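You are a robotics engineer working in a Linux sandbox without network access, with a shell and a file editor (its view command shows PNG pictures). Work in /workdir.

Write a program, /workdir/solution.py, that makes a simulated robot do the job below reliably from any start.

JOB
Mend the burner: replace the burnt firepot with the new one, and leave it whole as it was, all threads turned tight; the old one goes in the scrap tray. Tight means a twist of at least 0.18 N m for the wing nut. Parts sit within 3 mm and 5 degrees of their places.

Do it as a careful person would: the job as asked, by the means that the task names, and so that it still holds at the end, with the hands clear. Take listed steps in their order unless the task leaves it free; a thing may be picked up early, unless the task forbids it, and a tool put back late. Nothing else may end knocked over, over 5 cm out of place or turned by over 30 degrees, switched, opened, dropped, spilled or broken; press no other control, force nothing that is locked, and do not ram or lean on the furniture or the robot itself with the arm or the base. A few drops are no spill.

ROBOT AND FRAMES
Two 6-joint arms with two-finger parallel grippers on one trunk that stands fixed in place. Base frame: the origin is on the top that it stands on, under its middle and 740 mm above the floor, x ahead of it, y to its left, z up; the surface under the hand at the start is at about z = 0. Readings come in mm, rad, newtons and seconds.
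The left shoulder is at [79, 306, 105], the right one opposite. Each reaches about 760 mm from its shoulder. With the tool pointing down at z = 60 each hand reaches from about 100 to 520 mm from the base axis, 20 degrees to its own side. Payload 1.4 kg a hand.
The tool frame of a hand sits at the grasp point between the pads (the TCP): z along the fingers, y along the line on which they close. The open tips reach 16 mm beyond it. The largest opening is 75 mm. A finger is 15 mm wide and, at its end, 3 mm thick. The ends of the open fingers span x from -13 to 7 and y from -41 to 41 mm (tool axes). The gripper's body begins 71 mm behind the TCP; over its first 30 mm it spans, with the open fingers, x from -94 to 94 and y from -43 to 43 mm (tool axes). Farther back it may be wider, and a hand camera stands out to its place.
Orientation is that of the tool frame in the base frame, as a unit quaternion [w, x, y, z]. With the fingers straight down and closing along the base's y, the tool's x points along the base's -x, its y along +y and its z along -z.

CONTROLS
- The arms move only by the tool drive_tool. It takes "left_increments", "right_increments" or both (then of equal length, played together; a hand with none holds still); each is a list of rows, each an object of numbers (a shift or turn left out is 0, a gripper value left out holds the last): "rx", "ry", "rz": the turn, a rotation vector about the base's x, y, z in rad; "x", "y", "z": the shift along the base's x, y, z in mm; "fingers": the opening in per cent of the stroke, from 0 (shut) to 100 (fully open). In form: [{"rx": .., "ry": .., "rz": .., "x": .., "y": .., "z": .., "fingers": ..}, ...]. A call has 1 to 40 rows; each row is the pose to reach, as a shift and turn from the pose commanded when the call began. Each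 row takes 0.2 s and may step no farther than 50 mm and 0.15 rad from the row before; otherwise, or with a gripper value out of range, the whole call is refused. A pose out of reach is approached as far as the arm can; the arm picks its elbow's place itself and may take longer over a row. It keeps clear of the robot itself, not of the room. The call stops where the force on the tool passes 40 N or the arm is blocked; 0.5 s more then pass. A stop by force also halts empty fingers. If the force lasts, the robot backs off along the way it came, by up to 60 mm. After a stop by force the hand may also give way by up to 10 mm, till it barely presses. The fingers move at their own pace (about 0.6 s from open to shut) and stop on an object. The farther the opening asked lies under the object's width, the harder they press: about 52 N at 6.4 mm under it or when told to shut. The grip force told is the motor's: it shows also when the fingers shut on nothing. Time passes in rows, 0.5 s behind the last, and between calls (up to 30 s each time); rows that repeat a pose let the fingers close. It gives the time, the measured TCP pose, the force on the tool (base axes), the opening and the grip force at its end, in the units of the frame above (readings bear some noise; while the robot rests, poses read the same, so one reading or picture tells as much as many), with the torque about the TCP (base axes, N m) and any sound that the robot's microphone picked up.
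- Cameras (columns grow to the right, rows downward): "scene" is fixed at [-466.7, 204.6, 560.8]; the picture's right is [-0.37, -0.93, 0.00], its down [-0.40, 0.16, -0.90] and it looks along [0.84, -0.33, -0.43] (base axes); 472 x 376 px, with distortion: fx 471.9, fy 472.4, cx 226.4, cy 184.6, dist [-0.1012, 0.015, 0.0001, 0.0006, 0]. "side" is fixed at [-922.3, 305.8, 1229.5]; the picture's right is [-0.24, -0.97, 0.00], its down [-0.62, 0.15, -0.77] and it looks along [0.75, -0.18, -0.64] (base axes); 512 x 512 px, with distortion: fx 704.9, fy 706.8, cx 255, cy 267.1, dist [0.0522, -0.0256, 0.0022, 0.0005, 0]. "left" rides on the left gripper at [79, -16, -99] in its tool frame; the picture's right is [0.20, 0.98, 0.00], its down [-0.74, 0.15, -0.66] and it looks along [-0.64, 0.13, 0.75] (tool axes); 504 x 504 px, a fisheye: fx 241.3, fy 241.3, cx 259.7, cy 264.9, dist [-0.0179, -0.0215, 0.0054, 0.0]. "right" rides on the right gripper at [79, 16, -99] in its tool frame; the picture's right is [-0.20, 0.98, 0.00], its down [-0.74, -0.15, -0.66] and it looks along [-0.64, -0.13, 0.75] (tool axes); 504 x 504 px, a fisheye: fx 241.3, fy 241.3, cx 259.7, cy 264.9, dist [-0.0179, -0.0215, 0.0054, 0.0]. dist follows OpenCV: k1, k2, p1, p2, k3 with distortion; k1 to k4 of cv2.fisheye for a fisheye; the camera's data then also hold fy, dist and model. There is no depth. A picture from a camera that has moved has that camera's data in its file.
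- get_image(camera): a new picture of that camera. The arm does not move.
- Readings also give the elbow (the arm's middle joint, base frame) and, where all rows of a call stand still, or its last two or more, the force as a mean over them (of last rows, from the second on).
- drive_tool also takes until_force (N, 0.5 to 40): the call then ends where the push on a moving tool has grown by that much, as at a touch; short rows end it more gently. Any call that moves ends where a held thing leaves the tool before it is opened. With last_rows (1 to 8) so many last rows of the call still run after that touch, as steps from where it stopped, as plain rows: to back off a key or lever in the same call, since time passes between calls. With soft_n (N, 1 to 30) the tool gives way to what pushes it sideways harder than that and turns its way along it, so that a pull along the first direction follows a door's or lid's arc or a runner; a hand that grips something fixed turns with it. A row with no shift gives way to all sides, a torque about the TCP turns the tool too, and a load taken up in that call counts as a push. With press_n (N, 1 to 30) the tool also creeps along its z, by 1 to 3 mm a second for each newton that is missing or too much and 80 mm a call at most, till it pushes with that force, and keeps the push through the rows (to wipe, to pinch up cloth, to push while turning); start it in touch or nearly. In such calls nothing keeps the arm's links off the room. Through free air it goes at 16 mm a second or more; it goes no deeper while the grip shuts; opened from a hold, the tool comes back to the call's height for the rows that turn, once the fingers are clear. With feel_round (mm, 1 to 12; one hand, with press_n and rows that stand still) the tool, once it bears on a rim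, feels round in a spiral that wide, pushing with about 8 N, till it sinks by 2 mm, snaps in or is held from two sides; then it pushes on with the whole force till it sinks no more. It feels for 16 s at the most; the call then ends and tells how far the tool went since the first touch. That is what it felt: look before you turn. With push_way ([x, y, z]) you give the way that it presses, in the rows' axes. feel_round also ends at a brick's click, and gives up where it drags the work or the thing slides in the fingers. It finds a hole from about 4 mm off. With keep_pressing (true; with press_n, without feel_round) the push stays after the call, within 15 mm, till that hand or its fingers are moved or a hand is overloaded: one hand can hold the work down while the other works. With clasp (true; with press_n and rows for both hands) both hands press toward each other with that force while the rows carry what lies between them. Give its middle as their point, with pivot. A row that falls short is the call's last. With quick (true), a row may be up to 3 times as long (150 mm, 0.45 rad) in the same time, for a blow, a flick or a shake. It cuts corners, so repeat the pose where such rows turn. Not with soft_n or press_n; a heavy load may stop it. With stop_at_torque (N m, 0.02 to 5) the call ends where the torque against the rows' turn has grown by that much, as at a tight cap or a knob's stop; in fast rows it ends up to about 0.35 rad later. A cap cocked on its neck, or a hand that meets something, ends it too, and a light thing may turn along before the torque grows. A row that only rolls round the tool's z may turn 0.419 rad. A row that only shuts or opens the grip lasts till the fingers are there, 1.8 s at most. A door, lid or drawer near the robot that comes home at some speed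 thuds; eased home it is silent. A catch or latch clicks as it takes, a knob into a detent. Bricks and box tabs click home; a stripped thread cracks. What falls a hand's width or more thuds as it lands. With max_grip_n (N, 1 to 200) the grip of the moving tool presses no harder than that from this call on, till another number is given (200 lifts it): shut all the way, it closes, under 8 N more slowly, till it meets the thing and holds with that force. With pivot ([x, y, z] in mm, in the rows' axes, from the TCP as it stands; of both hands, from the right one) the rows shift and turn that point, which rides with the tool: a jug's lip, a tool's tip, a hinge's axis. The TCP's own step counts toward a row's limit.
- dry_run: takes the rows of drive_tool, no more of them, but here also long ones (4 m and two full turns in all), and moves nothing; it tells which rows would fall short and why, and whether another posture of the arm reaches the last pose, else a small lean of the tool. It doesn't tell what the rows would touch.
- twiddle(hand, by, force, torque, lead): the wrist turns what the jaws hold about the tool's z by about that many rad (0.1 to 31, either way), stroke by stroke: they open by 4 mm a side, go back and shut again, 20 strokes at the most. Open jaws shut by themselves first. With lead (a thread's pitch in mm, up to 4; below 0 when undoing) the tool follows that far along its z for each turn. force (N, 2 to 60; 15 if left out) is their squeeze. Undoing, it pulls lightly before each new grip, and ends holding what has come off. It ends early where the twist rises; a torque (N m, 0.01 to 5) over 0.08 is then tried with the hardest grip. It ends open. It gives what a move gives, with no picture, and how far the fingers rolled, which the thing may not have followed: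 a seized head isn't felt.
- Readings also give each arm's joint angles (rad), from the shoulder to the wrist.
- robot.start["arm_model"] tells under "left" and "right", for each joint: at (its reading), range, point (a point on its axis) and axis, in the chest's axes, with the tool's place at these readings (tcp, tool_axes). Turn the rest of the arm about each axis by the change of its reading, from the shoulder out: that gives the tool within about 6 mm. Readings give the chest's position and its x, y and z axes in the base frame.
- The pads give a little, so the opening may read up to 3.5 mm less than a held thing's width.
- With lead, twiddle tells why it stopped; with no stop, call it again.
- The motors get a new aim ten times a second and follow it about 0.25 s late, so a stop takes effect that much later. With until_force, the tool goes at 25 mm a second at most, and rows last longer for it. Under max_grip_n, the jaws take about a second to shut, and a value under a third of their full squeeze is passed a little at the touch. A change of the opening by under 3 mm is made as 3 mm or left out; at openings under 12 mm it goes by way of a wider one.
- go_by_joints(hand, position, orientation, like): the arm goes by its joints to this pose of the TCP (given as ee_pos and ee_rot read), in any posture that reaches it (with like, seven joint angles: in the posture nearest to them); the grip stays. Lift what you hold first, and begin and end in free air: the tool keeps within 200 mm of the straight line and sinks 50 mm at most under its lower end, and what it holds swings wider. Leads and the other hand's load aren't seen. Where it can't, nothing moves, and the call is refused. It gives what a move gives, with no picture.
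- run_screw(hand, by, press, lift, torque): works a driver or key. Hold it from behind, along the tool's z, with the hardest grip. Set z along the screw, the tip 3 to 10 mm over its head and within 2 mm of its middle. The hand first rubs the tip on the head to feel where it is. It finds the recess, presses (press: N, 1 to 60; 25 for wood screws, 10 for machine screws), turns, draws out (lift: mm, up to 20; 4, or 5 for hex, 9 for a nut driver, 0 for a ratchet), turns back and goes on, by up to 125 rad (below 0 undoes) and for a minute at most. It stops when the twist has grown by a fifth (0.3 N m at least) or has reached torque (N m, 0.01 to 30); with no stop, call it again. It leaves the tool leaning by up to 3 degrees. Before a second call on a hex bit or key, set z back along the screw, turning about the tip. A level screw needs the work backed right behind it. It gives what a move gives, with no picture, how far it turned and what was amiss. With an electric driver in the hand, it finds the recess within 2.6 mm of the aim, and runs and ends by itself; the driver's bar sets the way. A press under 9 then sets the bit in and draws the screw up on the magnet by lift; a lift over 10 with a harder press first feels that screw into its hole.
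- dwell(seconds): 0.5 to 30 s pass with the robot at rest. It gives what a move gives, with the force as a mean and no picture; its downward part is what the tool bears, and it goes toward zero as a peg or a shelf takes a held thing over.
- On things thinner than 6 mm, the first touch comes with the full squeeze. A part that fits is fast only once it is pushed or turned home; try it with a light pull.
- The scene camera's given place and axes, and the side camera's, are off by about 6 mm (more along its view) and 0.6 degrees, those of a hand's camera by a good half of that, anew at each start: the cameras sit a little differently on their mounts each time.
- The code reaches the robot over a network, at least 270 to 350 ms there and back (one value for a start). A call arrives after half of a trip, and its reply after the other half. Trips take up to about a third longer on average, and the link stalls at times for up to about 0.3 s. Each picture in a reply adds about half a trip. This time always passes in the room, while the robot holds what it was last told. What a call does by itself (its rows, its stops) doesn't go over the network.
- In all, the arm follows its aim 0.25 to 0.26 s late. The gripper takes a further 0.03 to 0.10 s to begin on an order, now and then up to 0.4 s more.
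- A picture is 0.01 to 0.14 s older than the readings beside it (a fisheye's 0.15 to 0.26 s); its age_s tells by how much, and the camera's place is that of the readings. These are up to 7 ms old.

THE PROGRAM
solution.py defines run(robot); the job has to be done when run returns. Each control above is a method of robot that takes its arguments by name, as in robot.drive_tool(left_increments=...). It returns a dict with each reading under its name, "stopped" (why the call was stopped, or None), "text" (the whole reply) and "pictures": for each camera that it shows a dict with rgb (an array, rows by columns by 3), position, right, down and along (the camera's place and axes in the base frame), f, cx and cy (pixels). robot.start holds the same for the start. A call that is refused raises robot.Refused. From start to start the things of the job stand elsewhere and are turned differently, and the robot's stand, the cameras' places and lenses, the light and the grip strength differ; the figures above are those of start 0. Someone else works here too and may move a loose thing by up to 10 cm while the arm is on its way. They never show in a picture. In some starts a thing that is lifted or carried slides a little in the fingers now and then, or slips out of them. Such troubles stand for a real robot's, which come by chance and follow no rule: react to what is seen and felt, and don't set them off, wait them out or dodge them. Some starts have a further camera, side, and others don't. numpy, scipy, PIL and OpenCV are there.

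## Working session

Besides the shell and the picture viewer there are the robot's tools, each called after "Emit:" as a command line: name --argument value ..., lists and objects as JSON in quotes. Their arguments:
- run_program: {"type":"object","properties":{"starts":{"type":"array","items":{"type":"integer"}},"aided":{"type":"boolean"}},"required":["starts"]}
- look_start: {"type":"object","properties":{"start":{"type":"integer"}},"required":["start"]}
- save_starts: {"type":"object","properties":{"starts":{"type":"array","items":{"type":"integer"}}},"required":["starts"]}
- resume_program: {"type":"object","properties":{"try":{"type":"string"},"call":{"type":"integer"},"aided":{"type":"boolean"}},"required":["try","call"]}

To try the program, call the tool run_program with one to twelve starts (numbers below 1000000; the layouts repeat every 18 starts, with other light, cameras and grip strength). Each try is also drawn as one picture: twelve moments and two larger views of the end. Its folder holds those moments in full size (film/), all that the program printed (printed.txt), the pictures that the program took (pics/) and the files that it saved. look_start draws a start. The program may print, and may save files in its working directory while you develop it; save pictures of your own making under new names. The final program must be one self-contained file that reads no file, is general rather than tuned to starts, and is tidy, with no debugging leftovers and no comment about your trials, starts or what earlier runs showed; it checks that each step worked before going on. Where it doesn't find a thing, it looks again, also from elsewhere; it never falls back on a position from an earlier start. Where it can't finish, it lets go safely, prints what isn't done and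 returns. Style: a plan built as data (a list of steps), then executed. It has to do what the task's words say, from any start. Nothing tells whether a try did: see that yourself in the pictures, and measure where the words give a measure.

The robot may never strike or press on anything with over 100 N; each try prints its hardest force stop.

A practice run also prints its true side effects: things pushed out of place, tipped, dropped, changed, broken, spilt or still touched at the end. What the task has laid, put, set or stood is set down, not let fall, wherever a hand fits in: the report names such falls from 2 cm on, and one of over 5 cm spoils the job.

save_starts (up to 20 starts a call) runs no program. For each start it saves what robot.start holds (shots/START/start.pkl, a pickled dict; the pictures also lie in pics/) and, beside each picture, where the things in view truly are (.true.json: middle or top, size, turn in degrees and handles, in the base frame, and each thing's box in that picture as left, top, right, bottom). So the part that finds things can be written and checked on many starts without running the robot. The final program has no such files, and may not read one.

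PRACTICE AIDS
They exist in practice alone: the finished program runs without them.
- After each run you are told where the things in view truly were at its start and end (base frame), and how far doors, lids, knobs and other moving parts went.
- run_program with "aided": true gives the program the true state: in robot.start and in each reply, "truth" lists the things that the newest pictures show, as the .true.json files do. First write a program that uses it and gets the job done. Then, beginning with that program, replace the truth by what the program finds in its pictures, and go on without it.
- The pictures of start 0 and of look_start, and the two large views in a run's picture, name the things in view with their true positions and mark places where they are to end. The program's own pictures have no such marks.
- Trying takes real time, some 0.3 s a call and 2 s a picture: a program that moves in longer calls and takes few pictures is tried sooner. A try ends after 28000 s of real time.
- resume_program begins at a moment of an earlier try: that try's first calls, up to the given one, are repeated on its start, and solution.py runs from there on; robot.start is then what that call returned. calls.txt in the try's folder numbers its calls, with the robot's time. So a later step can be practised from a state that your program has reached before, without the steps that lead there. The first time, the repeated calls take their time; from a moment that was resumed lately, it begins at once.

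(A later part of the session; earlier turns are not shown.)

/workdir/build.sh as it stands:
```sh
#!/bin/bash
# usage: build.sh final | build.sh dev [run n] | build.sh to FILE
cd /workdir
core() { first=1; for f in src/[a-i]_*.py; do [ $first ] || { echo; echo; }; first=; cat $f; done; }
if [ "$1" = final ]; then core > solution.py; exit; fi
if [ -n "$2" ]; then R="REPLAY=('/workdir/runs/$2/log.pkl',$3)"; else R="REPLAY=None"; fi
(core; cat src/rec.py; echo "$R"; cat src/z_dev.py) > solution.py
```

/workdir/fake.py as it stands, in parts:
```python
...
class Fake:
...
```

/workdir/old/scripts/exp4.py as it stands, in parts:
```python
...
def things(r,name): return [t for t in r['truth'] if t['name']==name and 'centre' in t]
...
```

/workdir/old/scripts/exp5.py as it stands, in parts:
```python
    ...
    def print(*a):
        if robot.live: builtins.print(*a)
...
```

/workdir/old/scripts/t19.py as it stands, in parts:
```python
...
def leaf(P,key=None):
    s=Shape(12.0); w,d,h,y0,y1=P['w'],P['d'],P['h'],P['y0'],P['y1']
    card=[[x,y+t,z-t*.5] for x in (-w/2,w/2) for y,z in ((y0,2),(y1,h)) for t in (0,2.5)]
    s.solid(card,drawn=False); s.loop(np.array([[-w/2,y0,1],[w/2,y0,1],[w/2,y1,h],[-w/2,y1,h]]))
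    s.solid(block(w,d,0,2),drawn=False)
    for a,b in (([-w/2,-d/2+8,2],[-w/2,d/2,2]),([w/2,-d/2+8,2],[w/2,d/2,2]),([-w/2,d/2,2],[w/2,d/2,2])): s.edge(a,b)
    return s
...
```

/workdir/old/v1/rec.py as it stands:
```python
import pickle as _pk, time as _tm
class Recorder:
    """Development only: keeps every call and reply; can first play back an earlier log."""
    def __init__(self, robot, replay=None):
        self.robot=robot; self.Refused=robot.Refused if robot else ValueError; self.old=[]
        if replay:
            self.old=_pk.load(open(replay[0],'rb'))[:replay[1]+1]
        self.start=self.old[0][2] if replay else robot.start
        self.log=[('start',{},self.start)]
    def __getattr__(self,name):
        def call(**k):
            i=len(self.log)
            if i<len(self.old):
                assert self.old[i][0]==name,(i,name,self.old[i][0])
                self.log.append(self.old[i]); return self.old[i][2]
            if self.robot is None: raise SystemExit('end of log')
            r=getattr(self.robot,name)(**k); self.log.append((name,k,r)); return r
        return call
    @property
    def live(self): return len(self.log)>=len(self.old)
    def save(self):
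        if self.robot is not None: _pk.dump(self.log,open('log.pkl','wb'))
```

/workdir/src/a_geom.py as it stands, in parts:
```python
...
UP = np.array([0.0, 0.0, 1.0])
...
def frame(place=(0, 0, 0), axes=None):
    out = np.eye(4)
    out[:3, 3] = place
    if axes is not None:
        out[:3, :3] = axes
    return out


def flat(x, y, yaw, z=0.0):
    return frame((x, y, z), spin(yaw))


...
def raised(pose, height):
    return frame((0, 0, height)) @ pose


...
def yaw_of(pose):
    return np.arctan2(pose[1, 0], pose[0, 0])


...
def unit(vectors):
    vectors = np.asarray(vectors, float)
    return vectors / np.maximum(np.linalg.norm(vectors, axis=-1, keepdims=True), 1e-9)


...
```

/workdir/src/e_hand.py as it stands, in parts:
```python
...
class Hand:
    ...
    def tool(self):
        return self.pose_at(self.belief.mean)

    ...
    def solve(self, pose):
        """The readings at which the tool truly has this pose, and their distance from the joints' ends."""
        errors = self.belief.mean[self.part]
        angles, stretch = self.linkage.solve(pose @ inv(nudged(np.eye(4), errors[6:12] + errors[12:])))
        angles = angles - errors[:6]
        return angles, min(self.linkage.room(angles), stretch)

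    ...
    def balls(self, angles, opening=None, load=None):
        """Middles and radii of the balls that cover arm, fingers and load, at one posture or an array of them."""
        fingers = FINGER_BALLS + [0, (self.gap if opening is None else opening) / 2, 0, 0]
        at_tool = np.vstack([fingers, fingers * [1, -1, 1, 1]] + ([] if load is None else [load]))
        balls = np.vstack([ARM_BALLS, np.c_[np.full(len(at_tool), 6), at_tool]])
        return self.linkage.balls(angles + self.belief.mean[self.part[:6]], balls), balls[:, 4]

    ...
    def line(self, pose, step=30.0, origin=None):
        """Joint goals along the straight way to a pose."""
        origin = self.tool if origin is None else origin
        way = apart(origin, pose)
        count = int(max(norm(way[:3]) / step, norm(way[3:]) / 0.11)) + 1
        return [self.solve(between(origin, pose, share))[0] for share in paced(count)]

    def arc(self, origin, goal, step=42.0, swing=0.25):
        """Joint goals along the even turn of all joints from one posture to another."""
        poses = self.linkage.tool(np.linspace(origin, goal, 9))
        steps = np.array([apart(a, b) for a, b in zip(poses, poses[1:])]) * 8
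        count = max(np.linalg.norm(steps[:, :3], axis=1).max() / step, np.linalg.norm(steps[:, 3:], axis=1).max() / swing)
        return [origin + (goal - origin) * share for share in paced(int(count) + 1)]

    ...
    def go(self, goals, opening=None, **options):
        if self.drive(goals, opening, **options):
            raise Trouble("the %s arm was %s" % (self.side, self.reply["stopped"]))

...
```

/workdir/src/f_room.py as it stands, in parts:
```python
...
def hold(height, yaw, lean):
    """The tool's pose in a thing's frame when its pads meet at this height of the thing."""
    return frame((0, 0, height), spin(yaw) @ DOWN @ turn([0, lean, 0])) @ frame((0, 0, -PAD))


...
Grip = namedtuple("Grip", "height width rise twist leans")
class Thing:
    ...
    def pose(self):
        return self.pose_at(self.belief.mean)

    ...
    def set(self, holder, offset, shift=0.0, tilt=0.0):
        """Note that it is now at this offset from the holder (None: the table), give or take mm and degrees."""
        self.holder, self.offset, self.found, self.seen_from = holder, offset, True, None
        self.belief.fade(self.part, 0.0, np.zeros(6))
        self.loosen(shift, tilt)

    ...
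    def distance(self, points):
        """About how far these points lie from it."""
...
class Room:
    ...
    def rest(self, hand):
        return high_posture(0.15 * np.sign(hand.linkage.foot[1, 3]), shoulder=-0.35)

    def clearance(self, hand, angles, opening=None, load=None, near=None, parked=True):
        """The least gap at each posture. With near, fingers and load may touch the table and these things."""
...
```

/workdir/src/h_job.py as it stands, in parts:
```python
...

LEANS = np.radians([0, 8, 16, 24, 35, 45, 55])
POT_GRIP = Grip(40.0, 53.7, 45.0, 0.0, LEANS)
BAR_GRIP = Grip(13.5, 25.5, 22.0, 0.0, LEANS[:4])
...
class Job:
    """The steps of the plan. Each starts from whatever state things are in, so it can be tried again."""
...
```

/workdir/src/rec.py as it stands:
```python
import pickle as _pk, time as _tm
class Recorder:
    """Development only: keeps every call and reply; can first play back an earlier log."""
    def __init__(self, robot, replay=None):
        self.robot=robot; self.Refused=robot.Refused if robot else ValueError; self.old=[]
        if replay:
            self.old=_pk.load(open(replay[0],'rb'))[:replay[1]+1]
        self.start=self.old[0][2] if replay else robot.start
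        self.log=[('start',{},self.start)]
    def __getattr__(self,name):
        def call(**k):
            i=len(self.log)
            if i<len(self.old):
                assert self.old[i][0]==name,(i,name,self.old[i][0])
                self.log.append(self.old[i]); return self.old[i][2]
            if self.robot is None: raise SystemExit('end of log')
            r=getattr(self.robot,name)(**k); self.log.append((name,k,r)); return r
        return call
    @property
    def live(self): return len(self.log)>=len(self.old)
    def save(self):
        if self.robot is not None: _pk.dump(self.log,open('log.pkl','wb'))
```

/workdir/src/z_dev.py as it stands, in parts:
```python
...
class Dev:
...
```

View /workdir/shots/2/pics/000_scene.png

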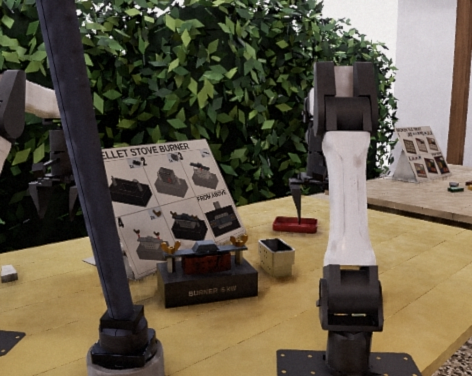

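```bash
cd /workdir; export OMP_NUM_THREADS=1 OPENBLAS_NUM_THREADS=1; cat > /tmp/a1.py <<'EOF'
import sys; sys.path.insert(0,'/workdir')
from fake import *
np.set_printoptions(precision=1,suppress=True,linewidth=170)
J=[]
for n in range(17):
    r=Fake(n); job=Job(r); J.append((n,r,job))
    if n in(0,3,6,15,5,14): print(n,job.hands[0].tool[:3,3].round(),np.r_[r.true['leaflet'][:2,3],np.degrees(yaw_of(r.true['leaflet']))].round())
for b,o,u in itertools.product((60,120),(0,30,60,100),(0,30)):
    out=[]
    for n,r,job in J:
        hand=job.hands[0]
        back = unit((hand.linkage.foot[:3, 3] - hand.tool[:3, 3]) * [1, 1, 0])
        g=[hand.angles]+hand.line(frame(b * back + u * UP+[0,o,0]) @ hand.tool,8); g2=hand.arc(g[-1],job.room.rest(hand),8)
        m,rr=hand.balls(np.array(g)); d=(r.leaf.distance(m)-rr).min(1)
        m,rr=hand.balls(np.array(g2)); d2=(r.leaf.distance(m)-rr)
        if min(d.min(),d2.min())<min(d[0]-1,15): out.append((n,int(d[0]),int(d.min()),int(d2.min())))
    print(b,o,u,*out)
n,r,job=J[2]
for k in('burner','tray','new pot','leaflet'): job.things[k].set(None,r.true[Dev.names[k]])
h=job.hands[1]; t=job.things['old pot']; s=job.seats['tray']
for lean in (45,55,60,65):
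  for yaw in (75,90,105):
    g=hold(40,0,np.radians(lean))
    for sg in (1,-1):
        g=hold(40,0,sg*np.radians(lean)); T=s.support.pose@flat(0,0,np.radians(yaw),4)@g
        a,room=h.solve(T); a2,room2=h.solve(raised(T,45))
        if room>-.5: print(lean*sg,yaw,round(room,2),round(room2,2),np.degrees(a).round(),job.room.clearance(h,a,75,None,[t,s.support]).round())
EOF
python3 /tmp/a1.py
```

```text
0 [377. 411. 126.] [524. 174. -40.]
3 [291. 379. 134.] [444. 139. -47.]
5 [297. 244. 138.] [530. 124. -48.]
6 [396. 299. 131.] [480. 196.  16.]
14 [386. 221. 140.] [543. 197. -49.]
15 [293. 244. 150.] [528. 121. -43.]
60 0 0 (0, 4, -4, -17) (3, 0, -12, -16)
60 0 30 (0, 4, -7, -18) (3, 0, -14, -9)
60 30 0 (0, 4, 4, -12) (3, 0, 0, -9) (4, 22, -3, -3) (8, 12, -11, -10) (11, 48, 10, 11)
60 30 30 (0, 4, 4, -9) (3, 0, 0, -2) (4, 22, 10, 11) (8, 12, 2, 3)
60 60 0 (0, 4, 4, -1) (4, 22, -26, -25) (8, 12, -21, -19) (11, 48, -14, -14) (13, 17, 7, 17) (14, 4, 0, 2)
60 60 30 (4, 22, -14, -14) (8, 12, -19, -17) (11, 48, -1, 0)
60 100 0 (4, 22, -32, -22) (8, 12, -22, -21) (11, 48, -31, -21) (13, 17, -3, 3) (14, 4, -16, -9)
60 100 30 (4, 22, -24, -22) (8, 12, -21, -21) (11, 48, -20, -20) (13, 17, 4, 26) (14, 4, -6, 4)
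120 0 0 (0, 4, -7, 4) (2, 21, 14, 20) (3, 0, -11, 16)
120 0 30 (0, 4, -10, 8) (3, 0, -14, 28)
120 30 0 (0, 4, 2, 10) (3, 0, -2, 15) (4, 22, -3, -3) (8, 12, -9, -8) (11, 48, 0, 0)
120 30 30 (0, 4, 1, 16) (3, 0, -3, 24) (4, 22, 10, 10) (8, 12, 4, 5) (11, 48, 13, 14)
120 60 0 (4, 22, -25, -24) (8, 12, -21, -20) (11, 48, -20, -20)
120 60 30 (4, 22, -15, -14) (8, 12, -17, -17) (11, 48, -12, -11)
120 100 0 (4, 22, -33, -21) (8, 12, -22, -21) (11, 48, -29, -21) (13, 17, 12, 43)
120 100 30 (4, 22, -24, -21) (8, 12, -22, -21) (11, 48, -22, -20)
```

```bash
cd /workdir; export OMP_NUM_THREADS=1 OPENBLAS_NUM_THREADS=1; cat > /tmp/a1.py <<'EOF'
import sys; sys.path.insert(0,'/workdir')
from fake import *
np.set_printoptions(precision=1,suppress=True,linewidth=170)
r=Fake(2); job=Job(r)
for k in('burner','tray','new pot','leaflet'): job.things[k].set(None,r.true[Dev.names[k]])
h=job.hands[1]; t=job.things['old pot']; s=job.seats['tray']
print(np.degrees([h.linkage.low,h.linkage.high]))
for lean in (45,55,60,65,70,75):
  for yaw in (-82,):
    for sg in (1,-1):
        g=hold(40,0,sg*np.radians(lean)); T=s.support.pose@flat(0,0,np.radians(yaw),4)@g
        a,room=h.solve(T); a2,room2=h.solve(raised(T,45))
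        m,rr=h.balls(a,75)
        if room>-1.5: print(lean*sg,yaw,round(room,2),round(room2,2),np.degrees(a).round(),job.room.clearance(h,a,75,None,[t,s.support]).round(),(m[:,2]-rr).round()[13:])
EOF
python3 /tmp/a1.py
```

```text
[[-148.  -88.  -88. -178.  -88. -118.]
 [ 173.  118.   85.   -2.   88.  118.]]
-45 -82 -0.33 -0.47 [  2.  74. -76. -44.  -2.  -2.] 38.0 [131. 105. 110.  79.  38. 133. 133. 133. 109. 109. 109.  85.  85.  85.  30.  36.  45.  62.  74. 103. 127.  76.  30.  36.  45.  62.  74. 103. 127.  76.]
-55 -82 0.07 -0.06 [  2.  61. -45. -72.  -2.  -1.] 20.0 [123. 101.  97.  63.  20. 136. 136. 136. 108. 108. 108.  80.  80.  80.  35.  41.  49.  61.  77. 105. 131.  73.  35.  41.  49.  61.  77. 105. 131.  73.]
-60 -82 0.25 0.13 [  2.  57. -32. -85.  -2.  -1.] 8.0 [114.  95.  87.  52.   8. 133. 133. 133. 103. 103. 103.  74.  74.  74.  35.  40.  47.  58.  74. 102. 129.  68.  35.  40.  47.  58.  74. 102. 129.  68.]
-65 -82 0.41 0.31 [  3.  54. -23. -96.  -2.  -1.] -4.0 [105.  89.  76.  41.  -4. 129. 129. 129.  99.  99.  99.  68.  68.  68.  35.  39.  46.  54.  72.  99. 126.  62.  35.  39.  46.  54.  72.  99. 126.  62.]
-70 -82 0.56 0.47 [   3.   53.  -16. -107.   -2.   -1.] -16.0 [ 94.  82.  65.  29. -16. 125. 125. 125.  93.  93.  93.  61.  61.  61.  35.  39.  44.  50.  69.  95. 123.  57.  35.  39.  44.  50.  69.  95. 123.  57.]
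-75 -82 0.69 0.62 [   3.   52.  -11. -117.   -3.   -1.] -27.0 [ 83.  74.  54.  18. -27. 120. 120. 120.  87.  87.  87.  54.  54.  54.  35.  38.  42.  46.  65.  91. 118.  51.  35.  38.  42.  46.  65.  91. 118.  51.]
```

```bash
cd /workdir; export OMP_NUM_THREADS=1 OPENBLAS_NUM_THREADS=1; python3 - <<'EOF'
import re
p='src/h_job.py'; s=open(p).read()
s=s.replace("LEANS = np.radians([0, 8, 16, 24, 35, 45, 55])\nPOT_GRIP = Grip(40.0, 53.7, 45.0, 0.0, LEANS)","LEANS = np.radians([0, 8, 16, 24, 33, 42, 50, 55, 59])\nPOT_GRIP = Grip(44.0, 53.7, 38.0, 0.0, LEANS)")
s=s.replace("""            back = unit((hand.linkage.foot[:3, 3] - hand.tool[:3, 3]) * [1, 1, 0])
            hand.go(hand.line(frame(120 * back + 30 * UP) @ hand.tool))""","""            foot = hand.linkage.foot[:3, 3]
            away = 120 * unit((foot - hand.tool[:3, 3]) * [1, 1, 0]) + [0, 28 * np.sign(foot[1]), 30]
            hand.go(hand.line(frame(away) @ hand.tool))""")
open(p,'w').write(s)
EOF
./build.sh dev; (timeout 550 python3 fake.py 2 1 > /tmp/f1.txt 2>&1 &  timeout 550 python3 fake.py 4 11 > /tmp/f2.txt 2>&1; wait); cat /tmp/f1.txt /tmp/f2.txt | cut -c1-260; grep -A32 discard /tmp/fake/2/notes.txt | cut -c1-120
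```

```text
2 The burner is mended.
  cpu 28 t 677 calls 323 leaf {'wake': 20} ['r0', 'r0', 'r0', 'r0', 'r59', 'r0', 'r0', 'r0', 'r0']
1 The burner is mended.
  cpu 21 t 650 calls 307 leaf {} ['l0', 'l8', 'l0', 'l42', 'l0', 'l0', 'l0', 'l8']
4 The burner is mended.
  cpu 23 t 682 calls 314 leaf {'wake': 11, 'discard': 27, 'fit_in': 28} ['l0', 'l0', 'l0', 'l55', 'l0', 'l0', 'l0', 'l0']
11 The burner is mended.
  cpu 23 t 663 calls 311 leaf {'wake': 14, 'discard': 29} ['l0', 'l0', 'l0', 'l42', 'r8', 'l0', 'l0', 'l0']
131 306 discard old pot
131 306  fetch old pot
131 306   plans r5.7/59 r5.7/59 
131 306   pick right old pot
131 306    come_to right burner 73.00 75.00
132 307     way right vias 0 gap 21 
134 310    aim right burner 1.80
135 312     reach miss 0.1 [-0.0 -0.0 0.2] F[-0 0 1] 
136 312    aim right burner 1.10
137 314     reach miss 0.0 [0.0 -0.0 -0.0] F[-0 0 1] 
140 317    taken right gap 53.7 lean 0 
143 321   lay_aside old pot
143 321    plans r5.7/59 r5.7/59 
143 321    free_spot [245.0 -450.0 0.0 0.0 0.0] cpu2.4
143 321    set_down right old pot
143 321     way right vias 2 gap 15 cpu4.0
146 329     reach miss 0.0 [0.0 -0.0 0.0] F[-0 0 1] 
152 337   plans r5.7/59 r5.7/59 
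152 337   pick right old pot
152 337    come_to right old pot 73.00 75.00
152 337     way right vias 0 gap 32 
154 339    aim right old pot 1.80
155 341     reach miss 0.0 [0.0 -0.0 -0.0] F[-0 0 1] 
156 341    aim right old pot 1.10
157 343     reach miss 0.0 [0.0 -0.0 -0.0] F[-0 0 1] 
160 346    taken right gap 53.7 lean 59 
163 350  set_down right old pot tray
163 350   come_to right tray 55
163 350    way right vias 0 gap 51 
165 357   aim right tray 1.50
166 359    reach miss 0.3 [0.0 0.0 0.5] F[-0 0 1] 
168 361   reach miss 0.0 [0.0 -0.0 0.0] F[-0 0 1] 
174 369 fit_in new pot
```

Emit:
run_program --starts '[0,2,3,5,9,11]' --aided true

```text
start 0: the program ran to its end; ended at 997 s after 448 calls; force stops 0; side effects: none; picture: runs/012_start0/film.png
truly, at the start (base frame, mm): burner base middle [250.0, 88.0, 48.0], turned -58.0 degrees; new firepot middle [288.0, -143.0, 30.0], turned 48.0 degrees; baffle bar middle [238.0, 81.0, 92.0], turned -58.0 degrees; wing nut middle [202.0, 138.0, 98.0], turned -58.0 degrees; wing nut middle [273.0, 23.0, 98.0], turned -58.0 degrees; burnt firepot middle [238.0, 81.0, 52.0], turned -58.0 degrees; scrap tray top [455.0, -184.0, 4.0], turned 11.0 degrees; scrap tray middle [455.0, -184.0, 11.0], turned 11.0 degrees; white tile shard middle [163.0, 516.0, 9.0], turned -136.0 degrees; leaflet middle [524.0, 174.0, 133.0], turned -40.0 degrees
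truly, at the end (base frame, mm): burner base middle [251.0, 88.0, 48.0], turned -58.0 degrees; new firepot middle [238.0, 80.0, 52.0], turned 121.0 degrees; baffle bar middle [237.0, 81.0, 92.0], turned -58.0 degrees; wing nut middle [202.0, 138.0, 98.0], turned 37.0 degrees; wing nut middle [273.0, 23.0, 98.0], turned 33.0 degrees; burnt firepot middle [449.0, -186.0, 34.0], turned -169.0 degrees; scrap tray top [455.0, -184.0, 4.0], turned 11.0 degrees; white tile shard middle [163.0, 516.0, 9.0], turned -136.0 degrees; leaflet middle [524.0, 174.0, 133.0], turned -40.0 degrees; scrap tray middle [455.0, -184.0, 11.0], turned 11.0 degrees
The burner is mended.

start 2: the program ran to its end; ended at 523 s after 229 calls; force stops 0; side effects: none; picture: runs/012_start2/film.png
truly, at the start (base frame, mm): burner base middle [303.0, -61.0, 48.0], turned -68.0 degrees; new firepot middle [408.0, -207.0, 30.0], turned 22.0 degrees; baffle bar middle [289.0, -67.0, 92.0], turned -68.0 degrees; wing nut middle [263.0, -4.0, 98.0], turned -68.0 degrees; wing nut middle [314.0, -130.0, 98.0], turned -68.0 degrees; burnt firepot middle [289.0, -67.0, 52.0], turned -68.0 degrees; scrap tray top [743.0, -276.0, 4.0], turned 82.0 degrees; white tile shard middle [304.0, 374.0, 9.0], turned -136.0 degrees; leaflet middle [549.0, 60.0, 133.0], turned -31.0 degrees; scrap tray middle [743.0, -276.0, 11.0], turned 82.0 degrees
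truly, at the end (base frame, mm): burner base middle [303.0, -61.0, 48.0], turned -68.0 degrees; new firepot middle [408.0, -207.0, 30.0], turned 22.0 degrees; baffle bar middle [446.0, -357.0, 10.0], turned 29.0 degrees; wing nut middle [153.0, 99.0, 11.0], turned 180.0 degrees; wing nut middle [271.0, -280.0, 11.0], turned -1.0 degrees; burnt firepot middle [545.0, -457.0, 30.0], turned 29.0 degrees; scrap tray top [787.0, -187.0, 4.0], turned 79.0 degrees; white tile shard middle [304.0, 374.0, 9.0], turned -136.0 degrees
Trouble: the tray wasn't in sight
Trouble: no hand reaches the place of the old pot
Trouble: no hand reaches the place of the old pot
Trouble: no hand reaches the place of the old pot
Trouble: no hand reaches the place of the old pot
Trouble: no hand reaches the place of the old pot
Not done: put the burnt firepot in the scrap tray; set the new firepot in the burner; put the baffle bar back; screw the first wing nut on, tight; screw the second wing nut on, tight; take the hands clear

start 3: the program ran to its end; ended at 986 s after 441 calls; force stops 0; side effects: none; picture: runs/012_start3/film.png
truly, at the start (base frame, mm): burner base middle [313.0, -40.0, 48.0], turned -64.0 degrees; new firepot middle [312.0, -230.0, 30.0], turned 135.0 degrees; baffle bar middle [300.0, -46.0, 92.0], turned -64.0 degrees; wing nut middle [270.0, 15.0, 98.0], turned -64.0 degrees; wing nut middle [330.0, -107.0, 98.0], turned -64.0 degrees; burnt firepot middle [300.0, -46.0, 52.0], turned -64.0 degrees; scrap tray top [467.0, -332.0, 4.0], turned 51.0 degrees; scrap tray middle [467.0, -332.0, 11.0], turned 51.0 degrees; white tile shard middle [127.0, 480.0, 9.0], turned -136.0 degrees; leaflet middle [444.0, 139.0, 133.0], turned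 -47.0 degrees
truly, at the end (base frame, mm): burner base middle [313.0, -41.0, 48.0], turned -64.0 degrees; new firepot middle [299.0, -48.0, 52.0], turned 116.0 degrees; baffle bar middle [300.0, -49.0, 92.0], turned -64.0 degrees; wing nut middle [270.0, 14.0, 98.0], turned -105.0 degrees; wing nut middle [330.0, -108.0, 98.0], turned 120.0 degrees; burnt firepot middle [468.0, -332.0, 34.0], turned 51.0 degrees; scrap tray top [467.0, -332.0, 4.0], turned 51.0 degrees; leaflet middle [444.0, 139.0, 133.0], turned -47.0 degrees; white tile shard middle [127.0, 480.0, 9.0], turned -136.0 degrees; scrap tray middle [467.0, -332.0, 11.0], turned 51.0 degrees
The burner is mended.

start 5: the program ran to its end; ended at 1003 s after 475 calls; force stops 0; side effects: none; picture: runs/012_start5/film.png
truly, at the start (base frame, mm): burner base middle [392.0, -94.0, 48.0], turned -32.0 degrees; new firepot middle [204.0, 65.0, 30.0], turned 14.0 degrees; baffle bar middle [385.0, -107.0, 92.0], turned -32.0 degrees; wing nut middle [327.0, -71.0, 98.0], turned -32.0 degrees; wing nut middle [442.0, -143.0, 98.0], turned -32.0 degrees; burnt firepot middle [385.0, -107.0, 52.0], turned -32.0 degrees; scrap tray top [454.0, -355.0, 4.0], turned 51.0 degrees; scrap tray middle [454.0, -355.0, 11.0], turned 51.0 degrees; leaflet middle [530.0, 124.0, 133.0], turned -48.0 degrees; white tile shard middle [127.0, 480.0, 9.0], turned -136.0 degrees
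truly, at the end (base frame, mm): burner base middle [392.0, -94.0, 48.0], turned -32.0 degrees; new firepot middle [385.0, -107.0, 52.0], turned -32.0 degrees; baffle bar middle [385.0, -107.0, 92.0], turned -32.0 degrees; wing nut middle [327.0, -71.0, 98.0], turned 125.0 degrees; wing nut middle [442.0, -143.0, 98.0], turned 108.0 degrees; burnt firepot middle [454.0, -354.0, 34.0], turned 51.0 degrees; scrap tray top [454.0, -355.0, 4.0], turned 51.0 degrees; scrap tray middle [454.0, -355.0, 11.0], turned 51.0 degrees; white tile shard middle [127.0, 480.0, 9.0], turned -136.0 degrees; leaflet middle [530.0, 124.0, 133.0], turned -48.0 degrees
Trouble: the right arm was stopped in row 5 (right hand): the held thing left the tool; the commanded pose is now the m
The burner is mended.

start 9: the program ran to its end; ended at 503 s after 232 calls; force stops 0; side effects: none; picture: runs/012_start9/film.png
truly, at the start (base frame, mm): burner base middle [268.0, -122.0, 48.0], turned -96.0 degrees; new firepot middle [499.0, -327.0, 30.0], turned 51.0 degrees; baffle bar middle [253.0, -120.0, 92.0], turned -96.0 degrees; wing nut middle [260.0, -52.0, 98.0], turned -96.0 degrees; wing nut middle [246.0, -188.0, 98.0], turned -96.0 degrees; burnt firepot middle [253.0, -120.0, 52.0], turned -96.0 degrees; scrap tray top [300.0, -335.0, 4.0], turned -76.0 degrees; scrap tray middle [300.0, -335.0, 11.0], turned -76.0 degrees; white tile shard middle [680.0, 250.0, 9.0], turned 179.0 degrees; leaflet middle [709.0, -159.0, 133.0], turned -96.0 degrees
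truly, at the end (base frame, mm): burner base middle [268.0, -122.0, 48.0], turned -96.0 degrees; new firepot middle [253.0, -121.0, 52.0], turned 84.0 degrees; baffle bar middle [409.0, -145.0, 10.0], turned -122.0 degrees; wing nut middle [280.0, 70.0, 11.0], turned -179.0 degrees; wing nut middle [428.0, -203.0, 11.0], turned -89.0 degrees; burnt firepot middle [299.0, -335.0, 34.0], turned 103.0 degrees; scrap tray top [300.0, -335.0, 4.0], turned -76.0 degrees; scrap tray middle [300.0, -335.0, 11.0], turned -76.0 degrees
Trouble: the right arm was stopped in row 1 (right hand): the held thing left the tool; the commanded pose is now the m
Trouble: no hand reaches the bar
Trouble: no hand reaches the bar
Trouble: no hand reaches the bar
Trouble: no hand reaches the bar
Trouble: no hand reaches the bar
Trouble: no hand reaches the bar
Not done: put the baffle bar back; screw the first wing nut on, tight; screw the second wing nut on, tight; take the hands clear

start 11: the program ran to its end; ended at 885 s after 415 calls; force stops 0; side effects: none; picture: runs/012_start11/film.png
truly, at the start (base frame, mm): burner base middle [220.0, 113.0, 48.0], turned -48.0 degrees; new firepot middle [456.0, -126.0, 30.0], turned -167.0 degrees; baffle bar middle [209.0, 102.0, 92.0], turned -48.0 degrees; wing nut middle [163.0, 153.0, 98.0], turned -48.0 degrees; wing nut middle [254.0, 52.0, 98.0], turned -48.0 degrees; burnt firepot middle [209.0, 102.0, 52.0], turned -48.0 degrees; scrap tray top [610.0, 112.0, 4.0], turned -20.0 degrees; leaflet middle [419.0, 356.0, 133.0], turned -1.0 degrees; scrap tray middle [610.0, 112.0, 11.0], turned -20.0 degrees
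truly, at the end (base frame, mm): burner base middle [220.0, 113.0, 48.0], turned -48.0 degrees; new firepot middle [209.0, 102.0, 52.0], turned -48.0 degrees; baffle bar middle [208.0, 103.0, 92.0], turned -48.0 degrees; wing nut middle [163.0, 153.0, 98.0], turned 28.0 degrees; wing nut middle [341.0, -66.0, 7.0], turned -127.0 degrees; burnt firepot middle [609.0, 109.0, 34.0], turned -19.0 degrees; scrap tray top [610.0, 112.0, 4.0], turned -20.0 degrees; leaflet middle [419.0, 356.0, 133.0], turned -1.0 degrees
Trouble: the left arm was stopped in row 1 (left hand): the held thing left the tool; the commanded pose is now the mea
Trouble: the second nut isn't where it was
Trouble: the second nut isn't where it was
Trouble: the second nut wasn't in sight
Trouble: the second nut wasn't in sight
Trouble: the second nut isn't where it was
Not done: screw the second wing nut on, tight; take the hands clear
```

View /workdir/runs/012_start0/film.png

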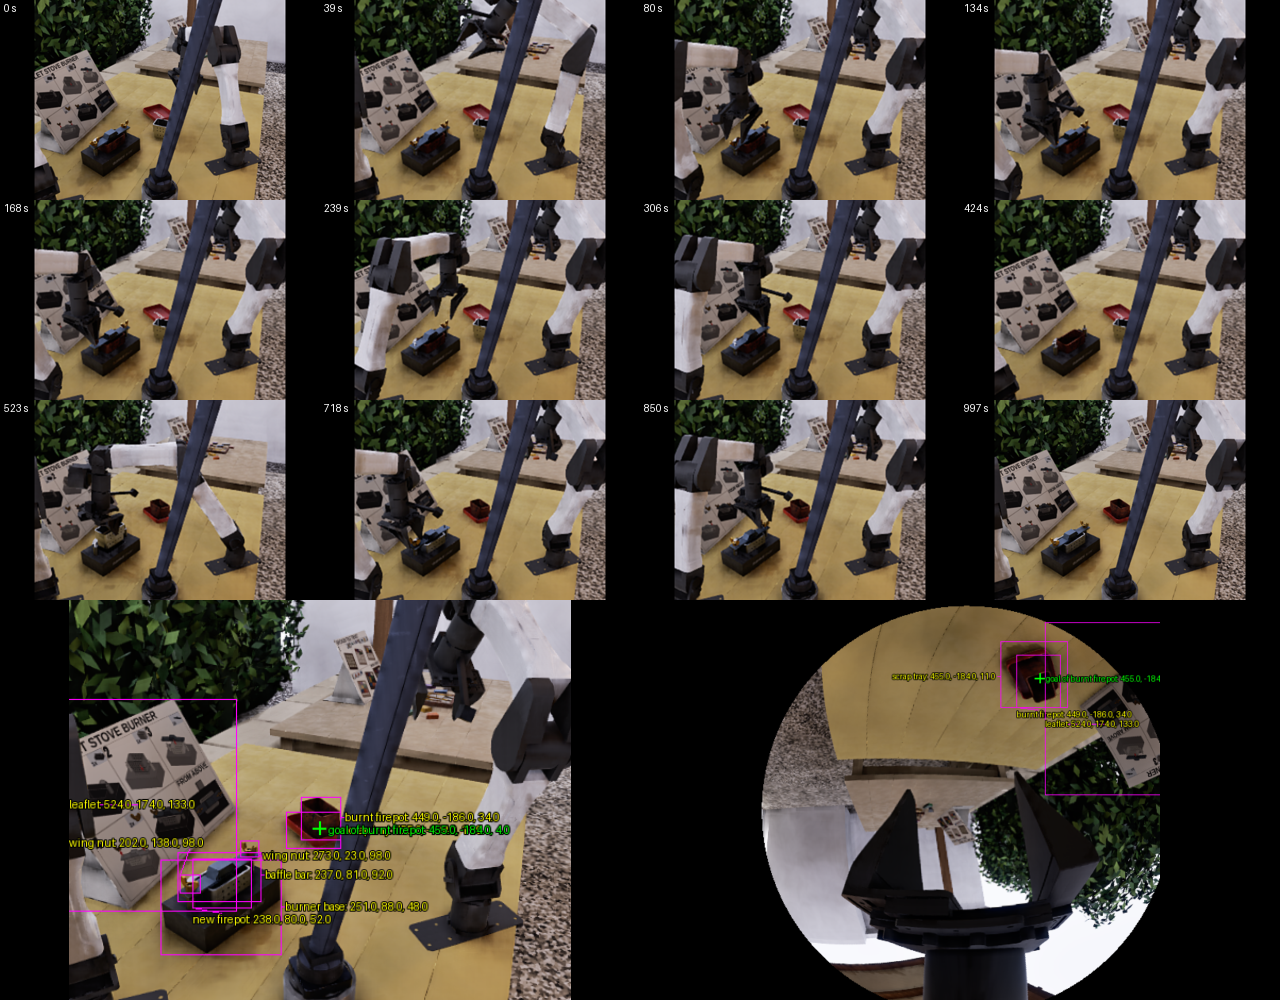

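```bash
cd /workdir; wc -l runs/012_start0/notes.txt; head -120 runs/012_start0/notes.txt | cut -c1-170
```

```text
457 runs/012_start0/notes.txt
0 0 wake
0 0  find_mount 0.92 
1 2  find_mount 0.95 
2 5  rest
2 5   way left vias 0 gap 66 
3 7   way right vias 0 gap 58 
4 9 survey
4 9  way left vias 0 gap 64 
6 12  way left vias 0 gap 64 
8 16  way left vias 0 gap 87 
10 21  way left vias 0 gap 65 
12 24  way left vias 0 gap 65 
13 27  way right vias 0 gap 64 
15 31  way right vias 0 gap 64 
17 34  way right vias 0 gap 87 
19 39  way right vias 0 gap 65 
21 42  discover burner True [236.6 82.8 -0.4 -58.7 0.0] err [-1 3 -1 -1] tilt0 cpu7.1
21 42  discover tray True [451.1 -179.9 -1.6 11.1 0.1] err [-4 4 -11 0] tilt0 
21 42  discover new pot True [286.5 -142.3 -1.6 48.1 0.5] err [-1 1 -2 0] tilt0 cpu3.7
21 42 unscrew first nut
21 42  come_to_nut first nut 0.26
21 42   plans l1.0/0 l1.0/0 l1.9/4 
21 42   come_to left burner 65 55.00
21 42    way right vias 0 gap 65 
23 62    way left vias 0 gap 48 
25 64    see burner OK ex0.70/274/c1 d [-3.2 3.0 3.4 -0.1 0.3 -0.4] at [236.2 85.6 2.0 -58.5 0.1] err [-1 6 2 -0] tilt0 
25 64   plans l0.0/0 l0.0/0 l0.9/4 
25 64   come_to left burner 45
25 64    way left vias 0 gap 27 
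27 69    see burner OK ex0.72/396/c1 d [1.1 -3.5 -1.7 -0.3 0.2 -0.0] at [237.1 81.2 1.0 -58.6 0.2] err [-0 1 1 -1] tilt0 
27 69   come_to left burner 45
27 69    way left vias 0 gap 25 
29 74    see burner OK ex0.68/340/c1 d [0.5 -1.0 1.8 0.1 -0.3 0.1] at [236.0 81.7 1.5 -58.4 0.3] err [-1 2 1 -0] tilt0 
30 74   see first nut OK ex0.65/39/c1 d [-0.0 0.1 -0.0 -0.0 -0.0 0.0] loc [-68.0 0.1 87.0 0.0 0.0] err [-1 2 2 -0] tilt0 
30 74   set_nut 86.95 gap 55.1 tq 0.08 F[0 1 -1] err [-1 2 2 -0] tilt0 
30 74   come_to left burner 35
30 74    way left vias 0 gap 22 
32 78    see burner OK ex0.67/242/c1 d [-0.2 -1.6 -0.1 -0.2 0.2 -0.1] at [235.9 81.3 1.5 -58.5 0.4] err [-1 1 1 -1] tilt0 
32 78   aim left burner 1.50
33 80    reach miss 1.3 [-1.0 -0.8 -0.7] F[-1 -1 1] 
34 80    see burner OK ex0.63/233/c0 d [-0.2 -0.8 -0.3 -0.1 0.1 -0.1] at [235.8 81.2 1.4 -58.5 0.4] err [-1 1 1 -1] tilt0 
35 82  reach miss 1.2 [0.8 -0.6 1.2] F[0 -0 2] 
36 87  set_nut 87.24 gap 13.3 tq -0.07 F[2 -0 -0] err [-1 1 2 2] tilt0 
37 91  aim left burner 1.30
37 91   reach miss 0.7 [-0.6 -0.3 0.2] F[2 0 -0] 
38 91   see burner OK ex0.66/345/c1 d [0.5 0.3 1.1 -0.1 -0.2 0.2] at [235.6 81.5 1.7 -58.4 0.5] err [-1 2 1 -0] tilt0 
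38 91  reach miss 1.0 [-0.8 -0.4 -0.6] F[2 0 -0] 
39 100  set_nut 87.74 gap 13.3 tq -0.10 F[3 -2 0] err [-1 2 2 1] tilt0 
40 104  reach miss 0.7 [-0.5 -0.4 0.7] F[2 -2 1] 
41 109  set_nut 88.24 gap 13.3 tq -0.11 F[5 -3 2] err [-1 2 2 1] tilt0 
42 113  reach miss 0.4 [0.1 -0.4 -0.3] F[2 -2 0] 
43 117  set_nut 88.74 gap 13.4 tq -0.05 F[0 -2 1] err [-1 2 2 2] tilt0 
44 121  aim left burner 1.30
44 121   reach miss 0.9 [0.7 0.6 -0.5] F[3 -1 2] 
45 121   see burner OK ex0.65/334/c0 d [-0.8 -0.0 -0.8 -0.0 0.1 0.0] at [235.7 81.4 1.6 -58.4 0.4] err [-1 2 1 -0] tilt0 
45 121  reach miss 1.1 [1.0 0.1 0.2] F[3 -1 2] 
46 126  set_nut 89.24 gap 13.4 tq -0.07 F[2 -3 1] err [-1 2 2 2] tilt0 
47 130  reach miss 0.6 [0.3 0.3 0.7] F[1 0 1] 
48 134  set_nut 89.74 gap 13.3 tq -0.11 F[3 -2 1] err [-1 2 2 2] tilt0 
49 138  reach miss 0.9 [-0.5 -0.8 -0.4] F[1 -2 1] 
50 142  set_nut 90.24 gap 13.3 tq -0.05 F[3 -2 -0] err [-1 2 2 2] tilt0 
51 146  aim left burner 1.30
51 146   reach miss 1.1 [-0.6 0.9 -0.0] F[2 -2 2] 
52 146   see burner OK ex0.67/344/c0 d [0.5 -0.3 0.7 -0.1 -0.2 -0.0] at [235.6 81.5 1.7 -58.4 0.5] err [-1 2 1 -0] tilt0 
52 146  reach miss 1.2 [-0.5 1.1 -0.6] F[2 -2 2] 
53 150  set_nut 90.74 gap 13.4 tq -0.08 F[1 -0 -1] err [-1 2 2 2] tilt0 
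54 154  reach miss 1.0 [0.9 0.2 -0.9] F[2 -2 2] 
55 159  set_nut 91.24 gap 13.4 tq -0.08 F[0 -2 -1] err [-1 2 2 2] tilt0 
57 164  reach miss 1.2 [0.9 -0.7 0.6] F[2 -1 1] 
58 168  set_nut 91.74 gap 13.3 tq -0.07 F[2 -2 1] err [-1 2 2 1] tilt0 
59 172  aim left burner 1.30
59 172   reach miss 0.7 [-0.5 -0.0 -0.6] F[2 -1 2] 
60 172   see burner OK ex0.65/335/c0 d [-0.5 0.0 -0.1 0.0 0.0 -0.0] at [235.6 81.5 1.7 -58.4 0.4] err [-1 2 1 -0] tilt0 
60 172  reach miss 0.6 [-0.3 -0.4 -0.5] F[2 -1 2] 
61 177  set_nut 92.24 gap 13.3 tq -0.08 F[2 -4 1] err [-1 2 2 1] tilt0 
62 178  comes_up False -0.7 F[-3 3 -11] 
63 182  reach miss 0.7 [-0.5 0.0 -0.9] F[1 -2 1] 
64 187  set_nut 92.74 gap 13.3 tq -0.09 F[2 -4 1] err [-1 2 2 1] tilt0 
65 188  comes_up False -2.1 F[-6 2 -14] 
66 192  reach miss 0.8 [0.3 -0.2 1.3] F[1 -1 2] 
67 196  set_nut 93.24 gap 13.3 tq -0.07 F[1 -2 3] err [-1 1 2 1] tilt1 
68 198  comes_up True 9.5 F[-2 3 -3] 
68 198  taken left gap 13.3 lean 0 
70 200  see first nut OK ex0.65/29/c1 d [-0.1 0.0 -0.4 0.1 -0.7 -1.6] loc [0.1 0.0 18.7 0.0 -0.7 16.6] err [-1 1 2 -1] tilt0 
70 200  see burner OK ex0.70/407/c0 d [-0.0 0.5 -1.4 0.0 0.2 0.1] at [235.6 81.5 1.1 -58.4 0.5] err [-1 2 1 -0] tilt0 
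71 202 lay_aside first nut
71 202  plans l0.0/0 l0.0/0 l0.9/4 
71 202  free_spot [220.0 350.0 0.0 90.0 0.0] 
71 202  set_down left first nut
71 202   way left vias 2 gap 24 
73 206   see first nut OK ex0.70/32/c1 d [0.0 -0.0 -0.1 -0.1 0.6 -0.2] loc [0.1 0.0 18.8 0.0 -0.2 16.8] err [-2 2 0 -1] tilt1 
74 208   reach miss 0.9 [-0.5 0.6 -0.3] F[-1 0 2] 
78 213   lower 0.3 F[-2 -0 13] 
82 218   see first nut OK ex0.62/40/c0 d [-0.4 0.2 0.0 -0.0 -0.0 1.2] at [220.1 348.8 0.6 91.2 0.0] err [-2 2 1 0] tilt0 
83 220 unscrew second nut
83 220  come_to_nut second nut 0.26
83 220   plans l0.0/0 l0.0/0 l0.9/4 
83 220   come_to left burner 65 55.00
84 222    way left vias 2 gap 25 
86 227    see burner OK ex0.80/365/c0 d [1.0 0.1 1.3 0.1 -0.3 -0.1] at [236.2 80.9 1.7 -58.5 0.4] err [-1 1 1 -1] tilt0 
86 227   plans l0.0/0 l0.0/0 l0.9/4 
86 227   come_to left burner 45
86 227    way left vias 0 gap 27 
88 231    see burner OK ex0.71/367/c0 d [-1.3 -0.8 -0.6 -0.1 0.0 0.0] at [235.5 80.9 1.3 -58.5 0.4] err [-2 1 1 -0] tilt0 
88 231   come_to left burner 45
88 231    way left vias 0 gap 24 
90 235    see burner OK ex0.71/394/c0 d [0.7 0.3 0.7 0.0 -0.1 0.1] at [235.4 80.8 1.5 -58.4 0.4] err [-2 1 1 -0] tilt0 
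91 235   see second nut OK ex0.58/36/c1 d [0.2 0.1 0.2 -0.0 0.0 0.5] loc [68.2 0.1 87.2 0.5 0.0] err [-1 0 2 0] tilt0 
91 235   set_nut 87.20 gap 55.3 tq 0.04 F[4 -6 3] err [-1 0 2 0] tilt0 
91 235   come_to left burner 35
91 235    way left vias 0 gap 22 
93 239    see burner OK ex0.76/425/c0 d [-1.0 -0.2 0.2 -0.1 0.1 -0.1] at [235.2 81.1 1.7 -58.4 0.5] err [-2 1 1 -0] tilt0 
93 239   aim left burner 1.50
94 241    reach miss 1.3 [0.4 0.0 -2.3] F[2 -2 0] 
95 241    see burner OK ex0.74/457/c0 d [0.5 0.1 -0.2 -0.0 0.0 -0.1] at [235.4 80.8 1.4 -58.5 0.4] err [-2 1 1 -0] tilt0 
96 243  reach miss 0.6 [0.2 -0.5 -0.4] F[4 -3 2] 
97 248  set_nut 87.42 gap 13.4 tq -0.07 F[3 -3 1] err [-1 0 2 2] tilt0 
98 252  aim left burner 1.30
98 252   reach miss 1.2 [-0.8 -0.8 -0.4] F[2 -2 1] 
99 252   see burner OK ex0.69/427/c1 d [-0.1 -0.7 0.6 -0.1 -0.1 0.2] at [235.1 81.1 1.8 -58.4 0.5] err [-2 1 1 -0] tilt0 
```

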